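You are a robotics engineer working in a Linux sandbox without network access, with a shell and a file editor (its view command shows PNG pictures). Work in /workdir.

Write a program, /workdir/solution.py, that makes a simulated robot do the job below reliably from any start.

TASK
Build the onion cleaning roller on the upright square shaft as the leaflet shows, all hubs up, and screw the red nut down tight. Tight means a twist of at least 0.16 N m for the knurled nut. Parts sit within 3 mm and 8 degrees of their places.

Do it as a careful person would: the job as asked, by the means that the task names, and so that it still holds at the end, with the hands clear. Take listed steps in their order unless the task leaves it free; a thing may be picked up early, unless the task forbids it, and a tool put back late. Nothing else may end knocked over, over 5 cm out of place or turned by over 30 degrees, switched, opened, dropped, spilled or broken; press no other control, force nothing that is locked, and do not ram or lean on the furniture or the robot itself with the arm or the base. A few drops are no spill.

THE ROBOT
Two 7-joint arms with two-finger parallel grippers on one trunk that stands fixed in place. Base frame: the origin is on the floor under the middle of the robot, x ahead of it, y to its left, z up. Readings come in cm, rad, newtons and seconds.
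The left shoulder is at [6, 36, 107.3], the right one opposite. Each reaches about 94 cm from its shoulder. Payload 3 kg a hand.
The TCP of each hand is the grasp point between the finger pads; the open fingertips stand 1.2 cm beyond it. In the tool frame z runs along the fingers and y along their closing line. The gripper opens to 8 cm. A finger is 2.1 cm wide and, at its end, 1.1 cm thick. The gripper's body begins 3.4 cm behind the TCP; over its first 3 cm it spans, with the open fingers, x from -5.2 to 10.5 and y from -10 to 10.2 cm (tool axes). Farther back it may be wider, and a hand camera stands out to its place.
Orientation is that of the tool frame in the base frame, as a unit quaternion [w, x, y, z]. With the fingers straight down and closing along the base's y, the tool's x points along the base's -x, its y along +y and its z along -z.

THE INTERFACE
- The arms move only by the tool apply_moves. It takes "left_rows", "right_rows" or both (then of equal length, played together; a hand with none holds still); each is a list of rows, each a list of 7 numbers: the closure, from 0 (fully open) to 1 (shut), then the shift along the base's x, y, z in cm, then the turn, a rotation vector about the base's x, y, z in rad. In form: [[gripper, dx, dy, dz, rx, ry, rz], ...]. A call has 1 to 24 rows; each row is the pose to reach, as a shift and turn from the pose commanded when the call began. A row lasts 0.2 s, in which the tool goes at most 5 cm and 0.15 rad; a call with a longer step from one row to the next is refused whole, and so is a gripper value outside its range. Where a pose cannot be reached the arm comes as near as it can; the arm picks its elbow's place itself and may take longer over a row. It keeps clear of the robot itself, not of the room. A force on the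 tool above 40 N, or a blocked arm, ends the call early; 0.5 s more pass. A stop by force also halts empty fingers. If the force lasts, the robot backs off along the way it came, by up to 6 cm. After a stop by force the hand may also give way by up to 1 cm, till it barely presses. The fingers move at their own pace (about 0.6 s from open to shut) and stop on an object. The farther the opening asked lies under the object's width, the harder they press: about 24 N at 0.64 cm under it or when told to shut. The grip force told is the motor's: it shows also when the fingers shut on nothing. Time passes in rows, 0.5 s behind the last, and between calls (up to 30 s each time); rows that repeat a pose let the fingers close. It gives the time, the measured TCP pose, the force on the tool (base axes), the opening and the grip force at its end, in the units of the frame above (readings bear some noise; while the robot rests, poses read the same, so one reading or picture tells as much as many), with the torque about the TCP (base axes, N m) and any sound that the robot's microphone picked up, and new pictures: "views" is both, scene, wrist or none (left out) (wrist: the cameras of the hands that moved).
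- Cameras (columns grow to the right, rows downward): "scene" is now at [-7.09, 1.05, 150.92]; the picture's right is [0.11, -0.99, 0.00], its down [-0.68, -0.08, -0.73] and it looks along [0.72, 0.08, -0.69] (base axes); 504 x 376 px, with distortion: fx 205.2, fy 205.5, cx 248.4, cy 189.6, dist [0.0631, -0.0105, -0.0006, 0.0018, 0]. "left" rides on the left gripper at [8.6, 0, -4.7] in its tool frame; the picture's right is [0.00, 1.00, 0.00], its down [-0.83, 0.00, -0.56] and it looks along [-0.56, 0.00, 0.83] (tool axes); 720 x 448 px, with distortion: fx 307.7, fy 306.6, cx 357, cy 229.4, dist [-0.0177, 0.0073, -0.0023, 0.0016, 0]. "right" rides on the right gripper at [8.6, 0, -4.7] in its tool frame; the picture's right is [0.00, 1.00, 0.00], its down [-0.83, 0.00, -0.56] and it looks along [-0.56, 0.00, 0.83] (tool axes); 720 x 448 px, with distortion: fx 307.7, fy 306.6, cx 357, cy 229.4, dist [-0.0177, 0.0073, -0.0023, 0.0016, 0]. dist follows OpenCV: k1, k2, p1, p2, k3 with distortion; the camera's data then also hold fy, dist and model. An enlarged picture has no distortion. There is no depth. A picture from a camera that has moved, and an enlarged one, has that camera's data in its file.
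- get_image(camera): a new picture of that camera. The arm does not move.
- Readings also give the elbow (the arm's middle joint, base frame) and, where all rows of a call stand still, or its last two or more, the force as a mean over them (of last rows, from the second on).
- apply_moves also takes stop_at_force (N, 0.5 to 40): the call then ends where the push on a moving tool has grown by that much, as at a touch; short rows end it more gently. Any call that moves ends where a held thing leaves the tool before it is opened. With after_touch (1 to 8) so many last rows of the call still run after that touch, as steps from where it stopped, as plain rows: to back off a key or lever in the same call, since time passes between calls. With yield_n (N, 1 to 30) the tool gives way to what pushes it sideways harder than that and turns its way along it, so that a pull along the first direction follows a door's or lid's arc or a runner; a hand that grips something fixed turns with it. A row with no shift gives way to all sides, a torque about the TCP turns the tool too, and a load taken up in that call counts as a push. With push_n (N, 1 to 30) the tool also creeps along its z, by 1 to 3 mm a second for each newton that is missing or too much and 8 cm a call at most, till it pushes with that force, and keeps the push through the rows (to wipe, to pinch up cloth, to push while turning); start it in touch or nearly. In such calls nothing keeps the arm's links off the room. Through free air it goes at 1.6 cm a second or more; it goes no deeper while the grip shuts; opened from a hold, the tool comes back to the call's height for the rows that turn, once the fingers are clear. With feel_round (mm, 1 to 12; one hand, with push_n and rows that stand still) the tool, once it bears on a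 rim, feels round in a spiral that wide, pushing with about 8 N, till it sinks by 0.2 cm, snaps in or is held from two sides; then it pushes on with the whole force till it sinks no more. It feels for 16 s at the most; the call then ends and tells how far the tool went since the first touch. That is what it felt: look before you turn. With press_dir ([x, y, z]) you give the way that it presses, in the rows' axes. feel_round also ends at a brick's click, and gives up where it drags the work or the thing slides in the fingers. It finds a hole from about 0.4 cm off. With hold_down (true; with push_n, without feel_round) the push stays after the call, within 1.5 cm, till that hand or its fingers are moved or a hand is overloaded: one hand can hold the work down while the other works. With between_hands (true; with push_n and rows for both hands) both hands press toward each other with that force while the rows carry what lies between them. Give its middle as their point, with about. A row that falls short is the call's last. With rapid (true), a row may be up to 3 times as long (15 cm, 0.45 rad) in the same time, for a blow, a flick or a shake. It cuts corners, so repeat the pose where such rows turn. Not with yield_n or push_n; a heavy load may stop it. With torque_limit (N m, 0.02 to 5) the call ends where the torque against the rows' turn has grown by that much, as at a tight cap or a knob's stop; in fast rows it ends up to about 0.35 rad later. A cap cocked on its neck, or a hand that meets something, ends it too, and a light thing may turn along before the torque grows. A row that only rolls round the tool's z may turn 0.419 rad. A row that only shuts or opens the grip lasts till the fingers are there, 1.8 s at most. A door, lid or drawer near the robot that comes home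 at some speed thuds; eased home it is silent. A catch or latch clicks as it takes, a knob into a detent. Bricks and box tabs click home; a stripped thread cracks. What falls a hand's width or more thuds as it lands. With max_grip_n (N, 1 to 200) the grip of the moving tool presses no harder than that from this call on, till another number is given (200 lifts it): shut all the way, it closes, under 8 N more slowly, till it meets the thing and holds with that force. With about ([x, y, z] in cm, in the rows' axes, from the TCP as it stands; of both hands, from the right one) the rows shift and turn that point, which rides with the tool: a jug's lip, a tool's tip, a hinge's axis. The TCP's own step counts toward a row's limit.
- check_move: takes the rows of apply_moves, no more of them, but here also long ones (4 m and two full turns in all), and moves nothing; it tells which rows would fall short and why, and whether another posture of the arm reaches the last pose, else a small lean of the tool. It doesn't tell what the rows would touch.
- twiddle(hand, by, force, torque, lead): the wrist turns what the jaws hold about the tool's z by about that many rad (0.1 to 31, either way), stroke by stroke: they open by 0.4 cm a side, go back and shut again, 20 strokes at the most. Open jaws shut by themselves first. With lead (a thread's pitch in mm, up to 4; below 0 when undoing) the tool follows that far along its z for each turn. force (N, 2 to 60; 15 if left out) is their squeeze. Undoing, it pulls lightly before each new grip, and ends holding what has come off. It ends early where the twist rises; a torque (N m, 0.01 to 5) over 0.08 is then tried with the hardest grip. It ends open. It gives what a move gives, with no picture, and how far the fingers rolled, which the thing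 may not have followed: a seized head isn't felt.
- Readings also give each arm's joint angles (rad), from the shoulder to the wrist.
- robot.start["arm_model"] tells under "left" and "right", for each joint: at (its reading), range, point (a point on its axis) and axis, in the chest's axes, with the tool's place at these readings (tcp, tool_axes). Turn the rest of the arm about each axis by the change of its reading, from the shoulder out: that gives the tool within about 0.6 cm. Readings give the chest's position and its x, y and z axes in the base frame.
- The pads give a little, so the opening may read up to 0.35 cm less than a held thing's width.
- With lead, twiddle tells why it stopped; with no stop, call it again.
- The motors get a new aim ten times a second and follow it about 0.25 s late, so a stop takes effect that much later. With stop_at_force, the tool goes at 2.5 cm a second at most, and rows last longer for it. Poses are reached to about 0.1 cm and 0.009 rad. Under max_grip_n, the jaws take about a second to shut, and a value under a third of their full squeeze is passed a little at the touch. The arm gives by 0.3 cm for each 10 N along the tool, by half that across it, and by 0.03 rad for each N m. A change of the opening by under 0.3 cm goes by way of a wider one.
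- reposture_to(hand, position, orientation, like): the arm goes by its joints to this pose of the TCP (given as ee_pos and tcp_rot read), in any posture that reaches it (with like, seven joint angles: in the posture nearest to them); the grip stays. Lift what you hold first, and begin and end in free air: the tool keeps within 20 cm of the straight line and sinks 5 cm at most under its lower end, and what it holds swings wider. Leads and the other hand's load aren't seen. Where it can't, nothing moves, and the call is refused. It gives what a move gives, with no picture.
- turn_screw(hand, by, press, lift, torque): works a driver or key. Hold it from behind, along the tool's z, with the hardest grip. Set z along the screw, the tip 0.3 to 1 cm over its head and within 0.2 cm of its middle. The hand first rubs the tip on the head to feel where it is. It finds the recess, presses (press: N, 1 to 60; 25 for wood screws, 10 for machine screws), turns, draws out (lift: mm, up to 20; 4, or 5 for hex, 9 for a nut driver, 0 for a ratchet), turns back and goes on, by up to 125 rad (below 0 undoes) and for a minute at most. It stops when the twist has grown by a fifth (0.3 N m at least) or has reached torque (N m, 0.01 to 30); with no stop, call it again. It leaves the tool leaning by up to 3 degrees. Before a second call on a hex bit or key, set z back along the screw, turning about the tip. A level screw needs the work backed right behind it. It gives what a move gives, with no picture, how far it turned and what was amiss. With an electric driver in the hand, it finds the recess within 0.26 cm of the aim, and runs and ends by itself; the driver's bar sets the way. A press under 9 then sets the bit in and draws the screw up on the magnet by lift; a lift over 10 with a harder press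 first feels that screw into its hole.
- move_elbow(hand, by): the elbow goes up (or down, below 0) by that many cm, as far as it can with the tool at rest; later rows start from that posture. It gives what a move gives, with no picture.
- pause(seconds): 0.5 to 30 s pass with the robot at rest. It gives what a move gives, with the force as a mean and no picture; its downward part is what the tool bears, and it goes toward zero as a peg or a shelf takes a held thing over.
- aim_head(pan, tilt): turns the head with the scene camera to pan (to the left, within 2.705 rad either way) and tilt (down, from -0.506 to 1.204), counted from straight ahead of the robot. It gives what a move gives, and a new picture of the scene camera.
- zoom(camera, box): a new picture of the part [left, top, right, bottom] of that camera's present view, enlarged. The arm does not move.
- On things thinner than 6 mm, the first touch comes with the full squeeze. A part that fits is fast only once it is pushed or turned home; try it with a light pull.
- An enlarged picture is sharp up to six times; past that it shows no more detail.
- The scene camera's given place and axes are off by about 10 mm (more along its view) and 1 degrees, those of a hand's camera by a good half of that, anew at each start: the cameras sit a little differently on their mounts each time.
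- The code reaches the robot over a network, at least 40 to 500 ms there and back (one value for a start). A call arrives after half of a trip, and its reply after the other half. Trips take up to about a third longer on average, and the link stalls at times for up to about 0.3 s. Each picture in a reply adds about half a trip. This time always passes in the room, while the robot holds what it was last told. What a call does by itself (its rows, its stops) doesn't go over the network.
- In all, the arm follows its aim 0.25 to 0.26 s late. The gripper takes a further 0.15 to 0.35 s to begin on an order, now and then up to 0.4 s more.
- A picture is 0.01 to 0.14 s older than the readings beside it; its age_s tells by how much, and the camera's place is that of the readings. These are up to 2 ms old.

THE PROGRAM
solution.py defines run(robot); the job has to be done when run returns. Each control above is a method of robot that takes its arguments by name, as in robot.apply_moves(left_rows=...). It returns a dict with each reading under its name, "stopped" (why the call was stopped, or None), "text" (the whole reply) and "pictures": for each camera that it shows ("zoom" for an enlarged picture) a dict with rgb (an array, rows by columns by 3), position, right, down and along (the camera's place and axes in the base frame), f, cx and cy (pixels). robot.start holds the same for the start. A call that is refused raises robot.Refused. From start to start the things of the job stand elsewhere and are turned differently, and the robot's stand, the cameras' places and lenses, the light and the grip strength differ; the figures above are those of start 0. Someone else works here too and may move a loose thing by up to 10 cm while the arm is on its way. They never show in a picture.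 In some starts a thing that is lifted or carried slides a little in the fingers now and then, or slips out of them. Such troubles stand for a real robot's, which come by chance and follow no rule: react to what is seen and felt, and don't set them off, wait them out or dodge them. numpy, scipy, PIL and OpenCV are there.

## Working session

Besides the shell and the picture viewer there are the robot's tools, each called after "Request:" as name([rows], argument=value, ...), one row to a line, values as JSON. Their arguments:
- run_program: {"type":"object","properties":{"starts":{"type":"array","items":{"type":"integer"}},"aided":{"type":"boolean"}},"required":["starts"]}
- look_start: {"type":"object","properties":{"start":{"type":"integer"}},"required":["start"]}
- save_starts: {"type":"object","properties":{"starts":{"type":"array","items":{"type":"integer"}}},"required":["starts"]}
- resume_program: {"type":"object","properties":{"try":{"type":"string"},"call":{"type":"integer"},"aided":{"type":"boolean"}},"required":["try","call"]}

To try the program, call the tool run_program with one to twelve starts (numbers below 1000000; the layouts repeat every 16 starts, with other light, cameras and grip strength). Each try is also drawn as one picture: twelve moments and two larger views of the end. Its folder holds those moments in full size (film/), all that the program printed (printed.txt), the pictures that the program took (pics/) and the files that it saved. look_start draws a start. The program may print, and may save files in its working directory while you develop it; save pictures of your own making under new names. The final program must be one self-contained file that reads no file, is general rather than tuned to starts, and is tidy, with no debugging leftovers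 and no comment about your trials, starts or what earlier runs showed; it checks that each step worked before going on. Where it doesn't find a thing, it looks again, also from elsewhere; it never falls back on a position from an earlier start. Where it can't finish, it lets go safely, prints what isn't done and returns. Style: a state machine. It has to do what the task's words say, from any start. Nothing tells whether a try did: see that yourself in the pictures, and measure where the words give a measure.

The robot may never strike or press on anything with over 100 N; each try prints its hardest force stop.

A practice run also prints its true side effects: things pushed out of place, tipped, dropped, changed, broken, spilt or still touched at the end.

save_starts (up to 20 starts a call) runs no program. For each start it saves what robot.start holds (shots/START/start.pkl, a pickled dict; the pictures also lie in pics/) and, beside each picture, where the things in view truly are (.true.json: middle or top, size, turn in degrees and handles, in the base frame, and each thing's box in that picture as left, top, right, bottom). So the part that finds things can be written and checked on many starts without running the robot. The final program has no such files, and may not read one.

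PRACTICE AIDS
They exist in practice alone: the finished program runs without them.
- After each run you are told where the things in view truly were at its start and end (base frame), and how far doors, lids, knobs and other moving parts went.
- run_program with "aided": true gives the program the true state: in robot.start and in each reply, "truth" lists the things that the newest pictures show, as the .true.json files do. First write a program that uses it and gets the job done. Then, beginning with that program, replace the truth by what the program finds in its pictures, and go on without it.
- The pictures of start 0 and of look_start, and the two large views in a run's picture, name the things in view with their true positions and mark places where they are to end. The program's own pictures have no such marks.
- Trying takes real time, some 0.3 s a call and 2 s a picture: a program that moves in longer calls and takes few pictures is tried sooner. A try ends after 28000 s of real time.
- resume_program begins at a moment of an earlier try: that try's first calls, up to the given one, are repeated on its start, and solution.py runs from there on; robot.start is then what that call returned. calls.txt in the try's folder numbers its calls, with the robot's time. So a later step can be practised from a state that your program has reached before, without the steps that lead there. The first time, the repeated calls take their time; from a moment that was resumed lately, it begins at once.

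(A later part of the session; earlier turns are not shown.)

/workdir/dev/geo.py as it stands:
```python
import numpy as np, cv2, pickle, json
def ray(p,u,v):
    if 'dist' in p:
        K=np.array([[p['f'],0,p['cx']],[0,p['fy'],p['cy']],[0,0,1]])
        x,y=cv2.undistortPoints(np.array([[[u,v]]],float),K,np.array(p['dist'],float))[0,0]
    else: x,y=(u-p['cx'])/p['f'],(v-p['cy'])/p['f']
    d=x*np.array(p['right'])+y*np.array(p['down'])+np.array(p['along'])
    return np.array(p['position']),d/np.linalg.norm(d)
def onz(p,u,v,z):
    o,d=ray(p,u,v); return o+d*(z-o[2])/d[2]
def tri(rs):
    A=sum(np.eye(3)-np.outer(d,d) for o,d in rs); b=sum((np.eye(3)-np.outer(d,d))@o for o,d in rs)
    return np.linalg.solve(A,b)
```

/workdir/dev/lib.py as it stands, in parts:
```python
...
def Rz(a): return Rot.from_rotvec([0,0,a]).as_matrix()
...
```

View /workdir/v/a.png

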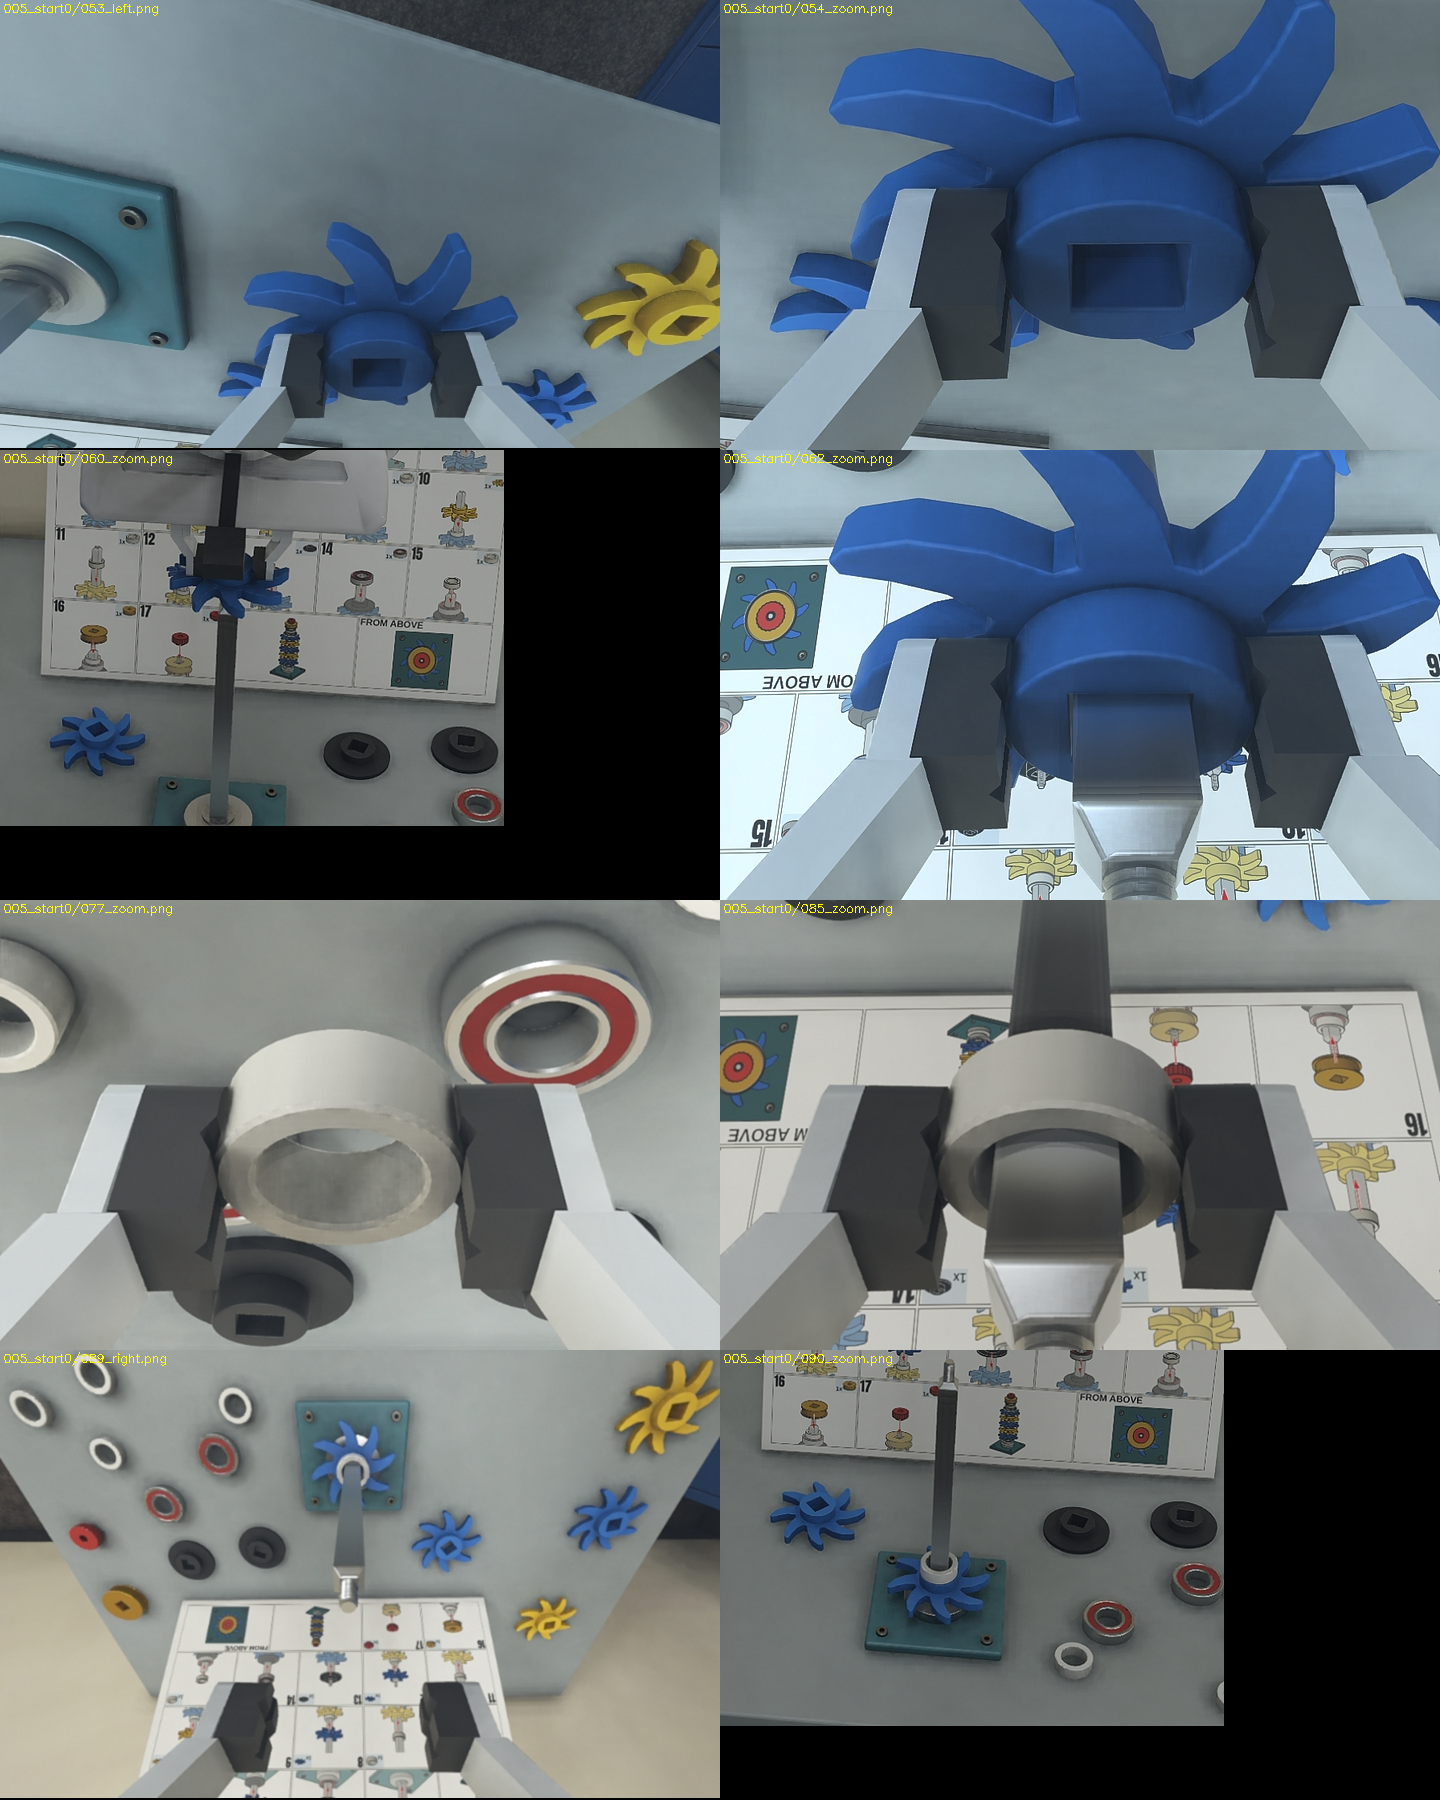

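```bash
cd /workdir; cat > dev/kin.py <<'EOF'
import numpy as np
from scipy.spatial.transform import Rotation as Rot
class Kin:
    def __init__(s,start,h):
        m=start['arm_model'][h]; A=np.array(start['chest axes']).T; o=np.array(start['chest position'])
        s.q0=np.array(m['at']); s.lim=np.array(m['range'])
        s.pt=np.array(m['point'])@A.T+o; s.ax=np.array(m['axis'])@A.T; s.ax/=np.linalg.norm(s.ax,axis=1)[:,None]
        s.tcp=A@np.array(m['tcp'])+o; s.R=A@np.array(m['tool_axes']).T
    def fk(s,q):
        R=np.eye(3); t=np.zeros(3); P=[]; Ax=[]
        Rs=Rot.from_rotvec(s.ax*(q-s.q0)[:,None]).as_matrix()
        for i in range(7):
            P.append(R@s.pt[i]+t); Ax.append(R@s.ax[i])
            t=t+R@(s.pt[i]-Rs[i]@s.pt[i]); R=R@Rs[i]
        return R@s.tcp+t,R@s.R,np.array(P),np.array(Ax)
    def follow(s,q,p,R,n=20,W=None):
        q=np.array(q,float); p0,R0,_,_=s.fk(q); w=Rot.from_matrix(R@R0.T).as_rotvec()
        for k in list(range(1,n+1))+[n]*3:
            pk=p0+(p-p0)*k/n; Rk=Rot.from_rotvec(w*k/n).as_matrix()@R0
            pc,Rc,P,A=s.fk(q); J=np.vstack([np.cross(A,pc-P).T/100,A.T])
            e=np.r_[(pk-pc)/100,Rot.from_matrix(Rk@Rc.T).as_rotvec()]
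            q+=J.T@np.linalg.solve(J@J.T+1e-6*np.eye(6),e)
        return q
EOF
cat > dev/a4.py <<'EOF'
import sys; sys.path.insert(0,'dev')
from geo import *; from lib import *; from kin import *
st=pickle.load(open('shots/0/start.pkl','rb'))
for run in ['004','005']:
  log=pickle.load(open('runs/%s_start0/log.pkl'%run,'rb'))
  for h in ['left','right']:
    K=Kin(st,h); last=np.array(st[h+'_joint angles'])
    for e in log:
        q=np.array(e['st'][h+'_joint angles'])
        if np.abs(q-last).max()<.02: continue
        p,R,P,A=K.fk(q); pr=K.follow(last,p,R)
        print(h,p,'fkerr',p-e['st'][h+'_ee_pos'],'q',q[:3],'pred-q',(pr-q)[:3],'elb',P[3]-e['st'][h+'_elbow']); last=q
def proj(p,P):
    c=(np.atleast_2d(P)-p['position'])@np.array([p['right'],p['down'],p['along']]).T
    if 'dist' in p:
        return cv2.projectPoints(c,np.zeros(3),np.zeros(3),np.array([[p['f'],0,p['cx']],[0,p['fy'],p['cy']],[0,0,1]]),np.array(p['dist'],float))[0][:,0],c[:,2]
    return c[:,:2]/c[:,2:]*p['f']+[p['cx'],p['cy']],c[:,2]
def spheres(K,q,h):
    p,R,P,A=K.fk(q); sg=1 if h=='right' else -1
    z5=(P[4]-P[3]); z5=A[4]*np.sign(A[4]@z5); y5=A[5]*(1 if h=='right' else -1); W=P[4]
    S=[(W+y5*a+z5*b,r) for a,b,r in [(5.5,0,6),(7.5,0,6),(0,-22,6),(5,-18,5),(8,-14,3.5),(8.5,-11,3.5),(9,-8,3.5),(9.5,-5,3.5),(0,0,6),(0,-29,6)]]
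    S+=[(p+R@np.array(c),r) for c,r in [((0,0,-23.7),6),((0,0,-19.7),6),((0,0,-13.7),5),((0,7.5,-9.3),2.8),((0,-7.5,-9.3),2.8),((0,7.5,-5.3),2.4),((0,-7.5,-5.3),2.4),((9,0,-5.2),2)]]
    S+=[(P[3]+A[3]*a,5.5) for a in (-6,6)]
    return S
ims=[]
for s in [2,12,14,13]:
    st=pickle.load(open('shots/%d/start.pkl'%s,'rb')); p=st['pictures']['scene']; im=cv2.resize(p['rgb'],None,fx=1.5,fy=1.5)
    for h in ['left','right']:
        for c,r in spheres(Kin(st,h),np.array(st[h+'_joint angles']),h):
            u,d=proj(p,c)
            if d[0]>15: cv2.circle(im,tuple((u[0]*1.5).astype(int)),int(r/d[0]*p['f']*1.5),(255,0,0),1)
    ims.append(im[:330])
cv2.imwrite('v/a.png',np.vstack([np.hstack(ims[:2]),np.hstack(ims[2:])])[...,::-1])
EOF
python3 dev/a4.py
```

```text
left [ 61.858   7.986 111.958] fkerr [-0.042  0.016 -0.042] q [0.314 0.213 0.168] pred-q [ 0.001 -0.    -0.001] elb [ 0.087  0.05  -0.113]
left [ 66.099  10.113 109.979] fkerr [-0.021  0.043  0.039] q [0.188 0.323 0.257] pred-q [ 0.001 -0.    -0.001] elb [0.043 0.264 0.294]
left [ 65.964   2.905 110.115] fkerr [-0.026 -0.025  0.005] q [0.485 0.422 0.026] pred-q [ 0. -0. -0.] elb [ 0.186 -0.07  -0.159]
left [ 69.374   4.666 109.836] fkerr [-0.006  0.016 -0.034] q [ 1.164  1.431 -1.972] pred-q [-0.607 -0.917  1.838] elb [ 0.005 -0.077 -0.142]
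left [ 65.936   4.901 108.022] fkerr [-0.024  0.011 -0.008] q [ 0.81   1.288 -1.756] pred-q [-0.002  0.008 -0.023] elb [ 0.009  0.164 -0.067]
left [ 66.828   5.026 105.018] fkerr [-0.002  0.026 -0.052] q [ 1.316  1.494 -1.911] pred-q [-0.016  0.042 -0.045] elb [0.101 0.049 0.244]
left [62.622 21.938 88.136] fkerr [0.042 0.048 0.076] q [ 1.464  1.443 -1.538] pred-q [-0.013  0.299 -0.153] elb [0.031 0.006 0.237]
left [62.975 34.58  81.989] fkerr [-0.045  0.04   0.029] q [ 1.25   1.431 -1.403] pred-q [ 0.009  0.061 -0.031] elb [ 0.105 -0.047  0.028]
left [ 55.093  34.732 115.056] fkerr [-0.047  0.042  0.056] q [ 1.436  1.182 -2.051] pred-q [ 0.002 -0.003  0.001] elb [0.062 0.131 0.31 ]
right [ 50.006 -38.031 119.996] fkerr [ 0.046 -0.001  0.046] q [-0.035 -0.38  -0.01 ] pred-q [ 0. -0. -0.] elb [-0.205  0.109 -0.173]
right [ 61.672 -14.006  82.43 ] fkerr [-0.008  0.074 -0.02 ] q [0.194 0.532 0.18 ] pred-q [ 0.019 -0.002 -0.018] elb [ 0.073 -0.065  0.066]
right [ 70.051 -17.267  82.526] fkerr [-0.039  0.063 -0.034] q [0.14  0.693 0.159] pred-q [-0.004  0.     0.004] elb [-0.022  0.193 -0.153]
right [ 77.816 -16.963  82.549] fkerr [ 0.006 -0.033 -0.041] q [0.155 0.916 0.143] pred-q [-0.002  0.     0.003] elb [0.06  0.038 0.147]
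right [ 74.02  -28.074  82.79 ] fkerr [-0.04   0.016  0.   ] q [-0.007  0.728  0.138] pred-q [-0.004  0.     0.004] elb [0.319 0.203 0.132]
right [ 84.343 -27.885  82.745] fkerr [-0.037  0.095  0.065] q [0.042 1.131 0.117] pred-q [-0.002  0.     0.004] elb [0.138 0.009 0.089]
left [ 54.936  31.9   111.922] fkerr [-0.084  0.1   -0.038] q [ 0.099 -0.202 -0.014] pred-q [ 0.002 -0.    -0.002] elb [ 0.219  0.008 -0.097]
left [62.43  18.178 81.003] fkerr [-0.04   0.088 -0.027] q [0.246 0.541 0.059] pred-q [ 0.012 -0.    -0.011] elb [-0.29   0.38  -0.153]
left [ 67.648   4.184 101.134] fkerr [0.048 0.134 0.084] q [0.347 0.504 0.161] pred-q [ 0.001 -0.    -0.001] elb [ 0.217 -0.025  0.079]
left [67.509  4.059 95.817] fkerr [-0.001  0.049 -0.033] q [0.356 0.56  0.152] pred-q [-0.001  0.     0.002] elb [-0.276 -0.025  0.222]
left [ 67.544   4.108 104.082] fkerr [ 0.024  0.058 -0.008] q [0.354 0.485 0.159] pred-q [-0.001  0.     0.001] elb [ 0.115 -0.057 -0.191]
left [ 55.174  32.013 111.909] fkerr [-0.066  0.033  0.029] q [ 0.091 -0.195 -0.009] pred-q [ 0.002 -0.    -0.002] elb [-0.047  0.16  -0.05 ]
right [69.157 -7.396 78.859] fkerr [-0.023  0.134  0.089] q [0.293 0.841 0.154] pred-q [-0.011  0.001  0.013] elb [ 0.02   0.133 -0.048]
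right [68.951 -7.407 82.872] fkerr [-0.049  0.043 -0.078] q [0.29  0.768 0.159] pred-q [-0.004  0.     0.005] elb [ 0.121  0.093 -0.269]
right [69.152 -7.406 85.098] fkerr [0.012 0.004 0.038] q [0.293 0.738 0.157] pred-q [-0.001  0.     0.001] elb [-0.242 -0.065 -0.084]
right [78.019 -7.057 80.657] fkerr [-0.021  0.073 -0.033] q [0.34  1.084 0.07 ] pred-q [-0.007  0.001  0.012] elb [-0.069 -0.098 -0.092]
right [ 67.48    4.118 101.001] fkerr [-0.04   0.078 -0.059] q [0.463 0.66  0.164] pred-q [-0.013  0.001  0.019] elb [-0.021 -0.342 -0.146]
right [ 67.586   3.981 100.07 ] fkerr [ 0.046 -0.019  0.04 ] q [0.461 0.665 0.162] pred-q [-0.     0.     0.001] elb [ 0.043 -0.176 -0.107]
right [ 67.489   4.142 103.994] fkerr [-0.091  0.072  0.084] q [0.466 0.644 0.164] pred-q [-0.  0.  0.] elb [-0.087  0.07  -0.136]
right [ 54.921 -32.003 112.017] fkerr [0.001 0.027 0.027] q [ 0.112 -0.202 -0.03 ] pred-q [ 0.003 -0.    -0.003] elb [-0.329  0.379  0.153]
right [ 63.829 -13.927  80.368] fkerr [0.059 0.063 0.068] q [0.3   0.614 0.065] pred-q [ 0.002 -0.    -0.003] elb [ 0.277  0.149 -0.005]
right [ 67.643   3.961 101.106] fkerr [ 0.033 -0.019  0.086] q [0.476 0.661 0.141] pred-q [ 0.017 -0.001 -0.024] elb [0.066 0.112 0.22 ]
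right [67.537  4.049 95.933] fkerr [0.027 0.029 0.073] q [0.478 0.696 0.136] pred-q [-0.  0.  0.] elb [ 0.288 -0.073  0.15 ]
right [ 67.512   4.158 104.008] fkerr [-0.008  0.068 -0.022] q [0.482 0.641 0.141] pred-q [-0.001  0.     0.001] elb [0.04  0.259 0.013]
```

View /workdir/v/a.png

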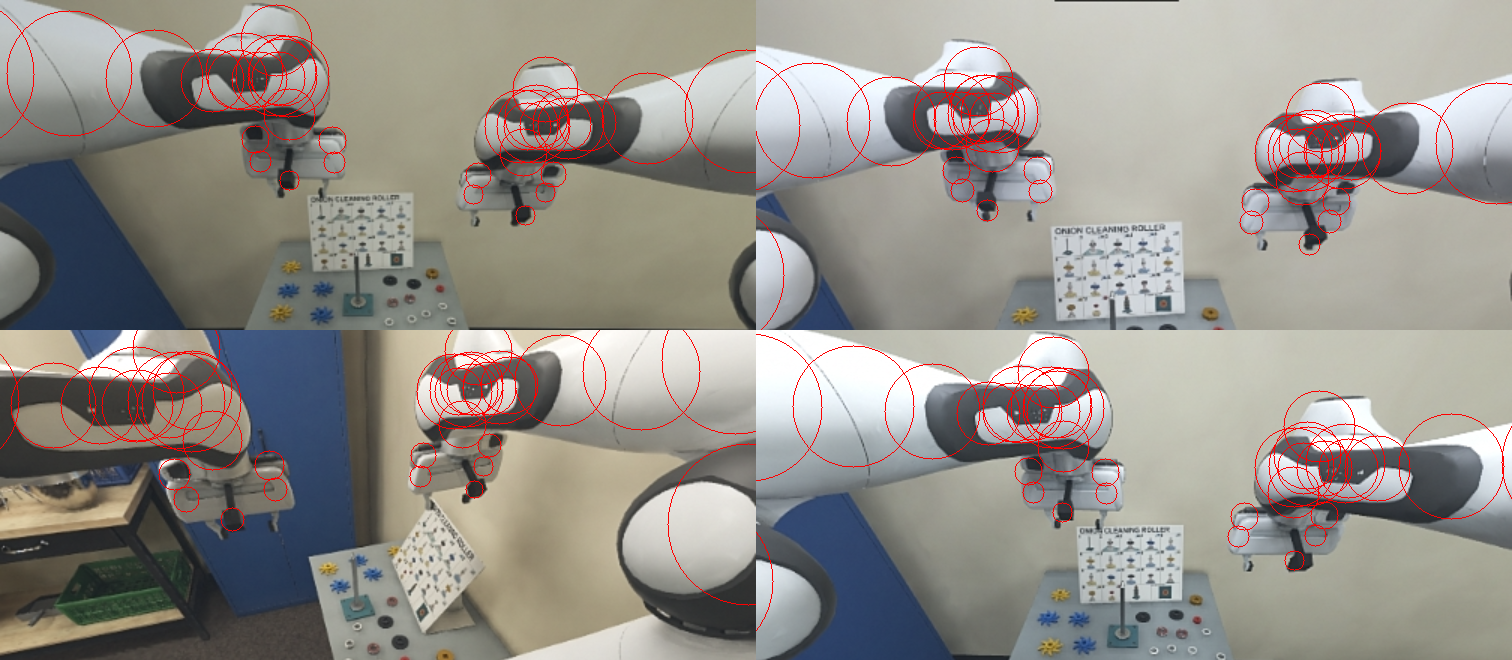

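```bash
cd /workdir; cat > dev/a5.py <<'EOF'
import sys; sys.path.insert(0,'dev')
from geo import *; from lib import *
class View:
    def __init__(s,p):
        s.rgb=p['rgb'].astype('f4'); s.o=np.array(p['position'],float); s.C=np.array([p['right'],p['down'],p['along']],float).T
        s.f=np.array([p['f'],p.get('fy',p['f'])]); s.c=np.array([p['cx'],p['cy']]); s.k=p.get('dist')
    def project(s,P):
        c=(P-s.o)@s.C; z=np.maximum(c[...,2],1e-3); x=np.clip(c[...,0]/z,-1.6,1.6); y=np.clip(c[...,1]/z,-1.6,1.6)
        if s.k is not None:
            k1,k2,p1,p2,k3=s.k; r=x*x+y*y; g=1+r*(k1+r*(k2+r*k3))
            x,y=x*g+2*p1*x*y+p2*(r+2*x*x),y*g+p1*(r+2*y*y)+2*p2*x*y
        return np.stack([x,y],-1)*s.f+s.c
    def sample(s,P,im=None):
        u=s.project(P).astype('f4'); return cv2.remap(s.rgb if im is None else im,u[...,0],u[...,1],cv2.INTER_LINEAR)
def grid(x0,x1,y0,y1,z,res):
    X,Y=np.meshgrid(np.arange(x0,x1,res),np.arange(y0,y1,res),indexing='ij'); return np.stack([X,Y,np.full_like(X,z)],-1)
def teal(rgb):
    bg=cv2.medianBlur(rgb.astype('u1'),2*(rgb.shape[1]//9)+1).astype('f4')
    L=np.log(rgb+8)-np.log(bg+8); r,g,b=L[...,0],L[...,1],L[...,2]
    return (np.clip((g-r-.12)/.12,0,1)*np.clip((.3-np.abs(b-g-.05))/.12,0,1)).astype('f4')
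def ring(r0,r1,res,n):
    Y,X=np.mgrid[-n:n+1,-n:n+1]*res; r=np.hypot(X,Y); m=((r>=r0)&(r<r1)).astype('f4'); return m/m.sum()
def plate(views):
    res=.5; K=ring(3.2,5.2,res,20)-.5*ring(0,2.3,res,20)-ring(8,10,res,20); T=[teal(v.rgb) for v in views]; best=(0,)
    for z in np.arange(56,94,2.):
        G=grid(15,110,-70,70,z,res); S=sum(np.maximum(cv2.filter2D(v.sample(G,t),-1,K),0) for v,t in zip(views,T))
        i=np.unravel_index(S.argmax(),S.shape)
        if S[i]>best[0]: best=(S[i],G[i])
    return best
if __name__=='__main__':
  ims=[]; sizes=set()
  for s in range(16):
    st=pickle.load(open('shots/%d/start.pkl'%s,'rb')); V={k:View(p) for k,p in st['pictures'].items()}
    for t in json.load(open('shots/%d/pics/000_scene.true.json'%s))['things']: sizes.add((t['name'],tuple(t['size']),tuple(t['foot_top_z'])))
    sc,P=plate(list(V.values())); print(s,round(sc,2),P,[np.round(plate([v])[0],2) for v in V.values()])
    im=V['left'].sample(grid(25,120,-55,55,74,.28))[::-1,::-1].astype('u1').copy()
    for x in range(30,120,10): cv2.line(im,(0,int((120-x)/.28)),(im.shape[1],int((120-x)/.28)),(255,0,0) if x==80 else (90,0,0),1)
    for y in range(-50,55,10): cv2.line(im,(int((55-y)/.28),0),(int((55-y)/.28),im.shape[0]),(255,0,0) if y==0 else (90,0,0),1)
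    ims.append(im)
  print(sizes)
  cv2.imwrite('v/a.png',np.vstack([np.hstack(ims[i:i+4]) for i in range(0,16,4)])[...,::-1])
EOF
python3 dev/a5.py
```

```text
0 2.59 [67.5  4.5 74. ] [np.float32(0.85), np.float32(0.89), np.float32(0.92)]
1 2.16 [67.  4. 76.] [np.float32(0.82), np.float32(0.9), np.float32(0.92)]
2 2.47 [68.  5. 74.] [np.float32(0.8), np.float32(0.88), np.float32(0.91)]
3 2.15 [68.  5. 74.] [np.float32(0.8), np.float32(0.91), np.float32(0.92)]
4 2.48 [68.5  3.5 74. ] [np.float32(0.85), np.float32(0.9), np.float32(0.92)]
5 2.46 [68.  4. 76.] [np.float32(0.83), np.float32(0.9), np.float32(0.92)]
6 2.58 [67.   4.5 76. ] [np.float32(0.85), np.float32(0.92), np.float32(0.92)]
7 2.39 [68.   4.5 74. ] [np.float32(0.84), np.float32(0.91), np.float32(0.9)]
8 2.23 [67.5  4.  76. ] [np.float32(0.8), np.float32(0.88), np.float32(0.92)]
9 1.83 [67.5  3.  74. ] [np.float32(0.84), np.float32(0.89), np.float32(0.92)]
10 2.07 [68.  4. 76.] [np.float32(0.78), np.float32(0.91), np.float32(0.91)]
11 2.25 [67.   3.5 76. ] [np.float32(0.85), np.float32(0.89), np.float32(0.91)]
12 2.4 [67.5  3.5 76. ] [np.float32(0.86), np.float32(0.9), np.float32(0.92)]
13 2.54 [68.  4. 74.] [np.float32(0.82), np.float32(0.87), np.float32(0.89)]
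14 2.12 [ 64.  -17.5  74. ] [np.float32(0.86), np.float32(0.83), np.float32(0.93)]
15 2.31 [67. 14. 76.] [np.float32(0.74), np.float32(0.89), np.float32(0.88)]
{('knurled nut', (3.2, 3.2, 1.6), (74.0, 75.6)), ('white spacer', (3.0, 3.0, 1.1), (74.0, 75.1)), ('ball bearing', (4.2, 4.2, 1.2), (74.0, 75.2)), ('end flange', (5.8, 5.8, 1.3), (74.0, 75.3)), ('drive pulley', (5.2, 5.2, 1.6), (74.0, 75.6)), ('blue star', (8.2, 8.2, 1.8), (74.0, 75.8)), ('yellow star', (8.2, 8.2, 1.8), (74.0, 75.8))}
```

View /workdir/v/a.png

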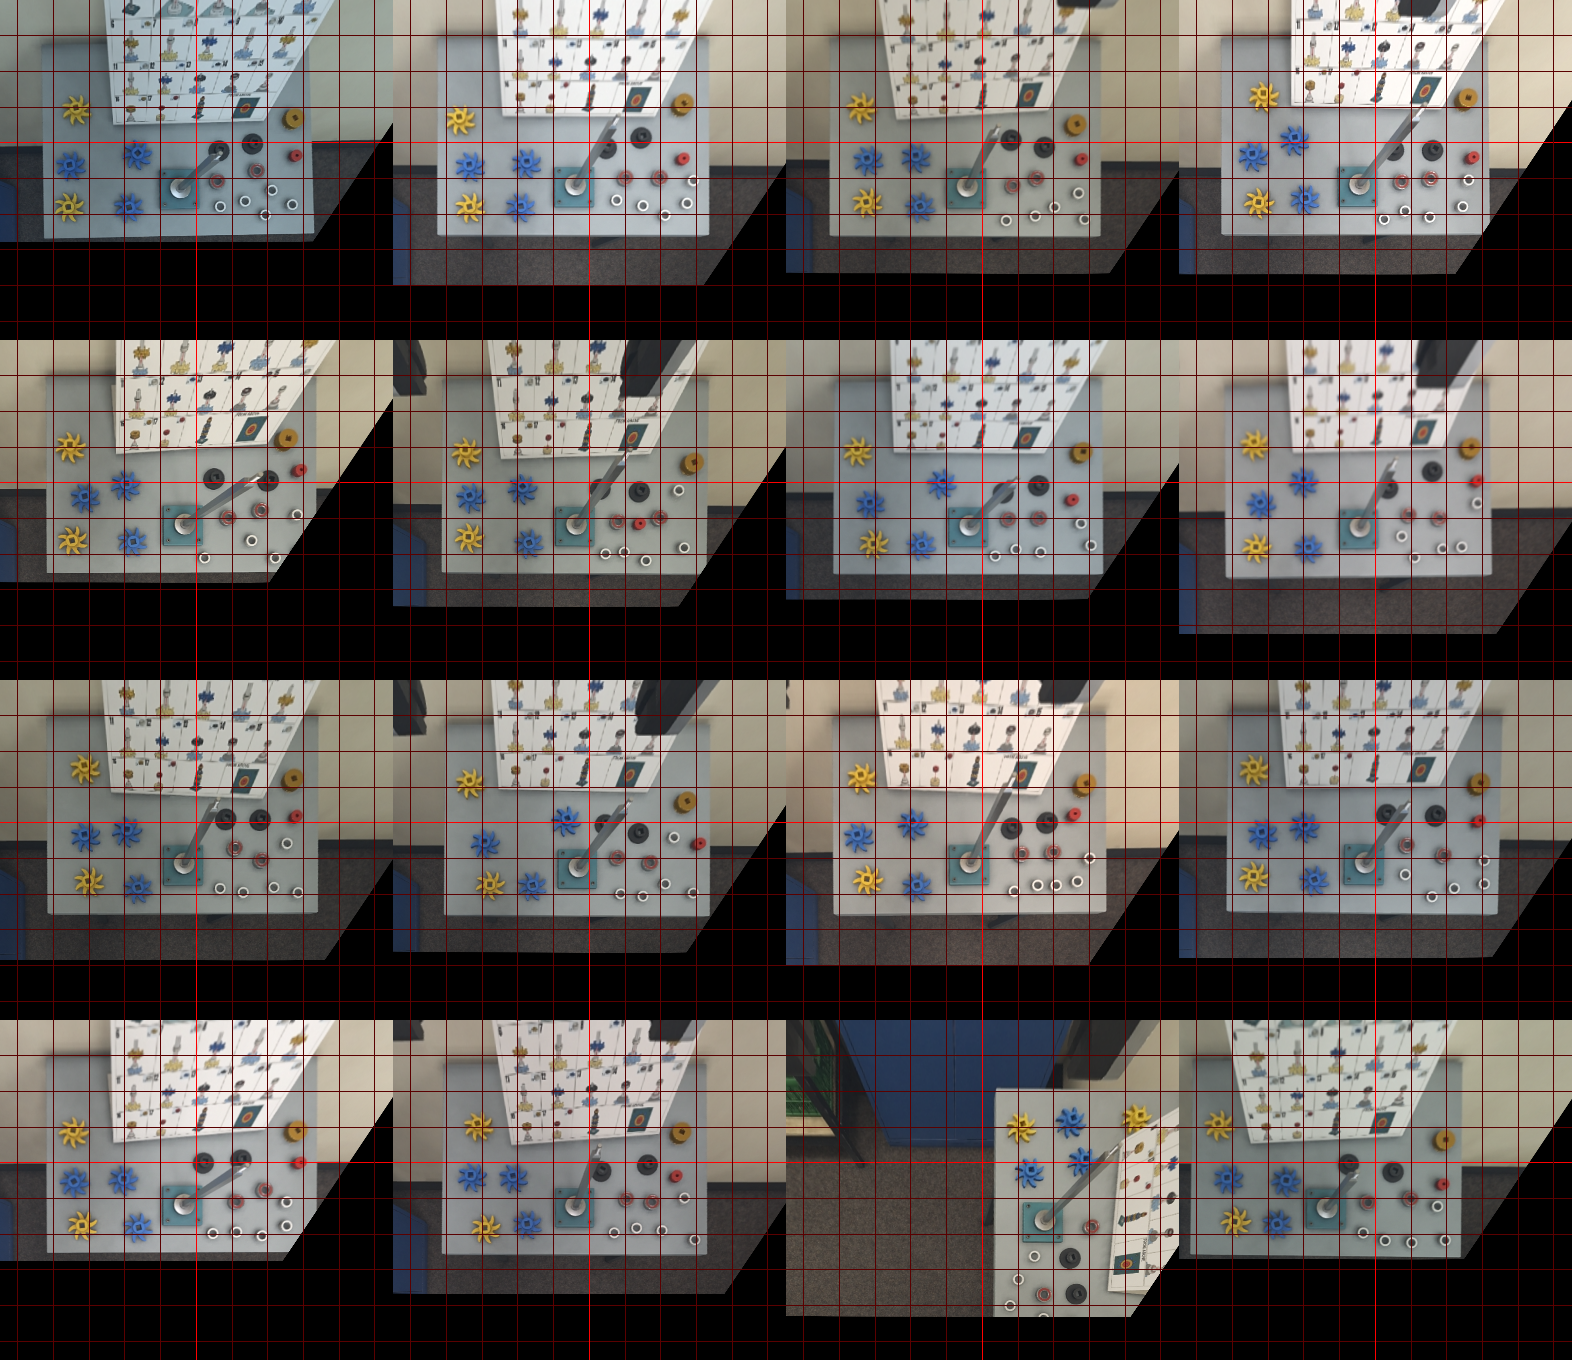

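```bash
cd /workdir; cat > dev/a6.py <<'EOF'
import sys; sys.path.insert(0,'dev')
from a5 import *
log=pickle.load(open('runs/004_start0/log.pkl','rb'))
x=np.array([-0.49,0.128,0.254,-0.009,-0.012,0.013])
def cal(p):
    v=View(p); v.o=v.o+v.C@x[:3]; v.C=v.C@Rot.from_rotvec(x[3:6]).as_matrix(); return v
st=pickle.load(open('shots/0/start.pkl','rb'))
V=[cal(e['pic']) for e in log if e['tag'] in('full','closed') and e['hand']=='left']+[cal(st['pictures']['left'])]
V=[V[0],V[5],V[8],V[9]]
def sheet(x0,yaw,lean,y0=2,res=.1,hu=26,v0=-3,v1=36):
    U=Rz(yaw)@[0,-1,0]; W=Rz(yaw)@[np.sin(lean),0,np.cos(lean)]
    a,b=np.meshgrid(np.arange(-hu,hu,res),np.arange(v1,v0,-res))
    return np.array([x0,y0,74])+a[...,None]*U+b[...,None]*W
from scipy.optimize import minimize
def cost(p):
    G=sheet(*p,res=.2,hu=18,v0=1,v1=18); I=[cv2.GaussianBlur(v.sample(G).mean(2),(0,0),1) for v in V]; I=[(i-i.mean())/i.std() for i in I]
    return -np.mean([(I[a]*I[b]).mean() for a in range(4) for b in range(a)])
best=min((cost([a,0,l]),a,l) for a in np.arange(83,88,.5) for l in np.arange(.2,1,.05))
r=minimize(cost,[best[1],0.01,best[2]],method='Nelder-Mead'); print(best,r.x,r.fun)
ims=[v.sample(sheet(*r.x)).astype('u1').copy() for v in V]
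for im in ims:
    for k in range(-25,26,5): cv2.line(im,(260+k*10,0),(260+k*10,400),(255,0,0),1)
    for k in range(0,36,5): cv2.line(im,(0,360-k*10),(520,360-k*10),(255,0,0),1)
cv2.imwrite('v/a.png',np.vstack([np.hstack(ims[:2]),np.hstack(ims[2:])])[...,::-1])
EOF
python3 dev/a6.py
```

```text
(np.float32(-0.8118765), np.float64(85.5), np.float64(0.5499999999999999)) [85.795  0.01   0.523] -0.8134823441505432
```

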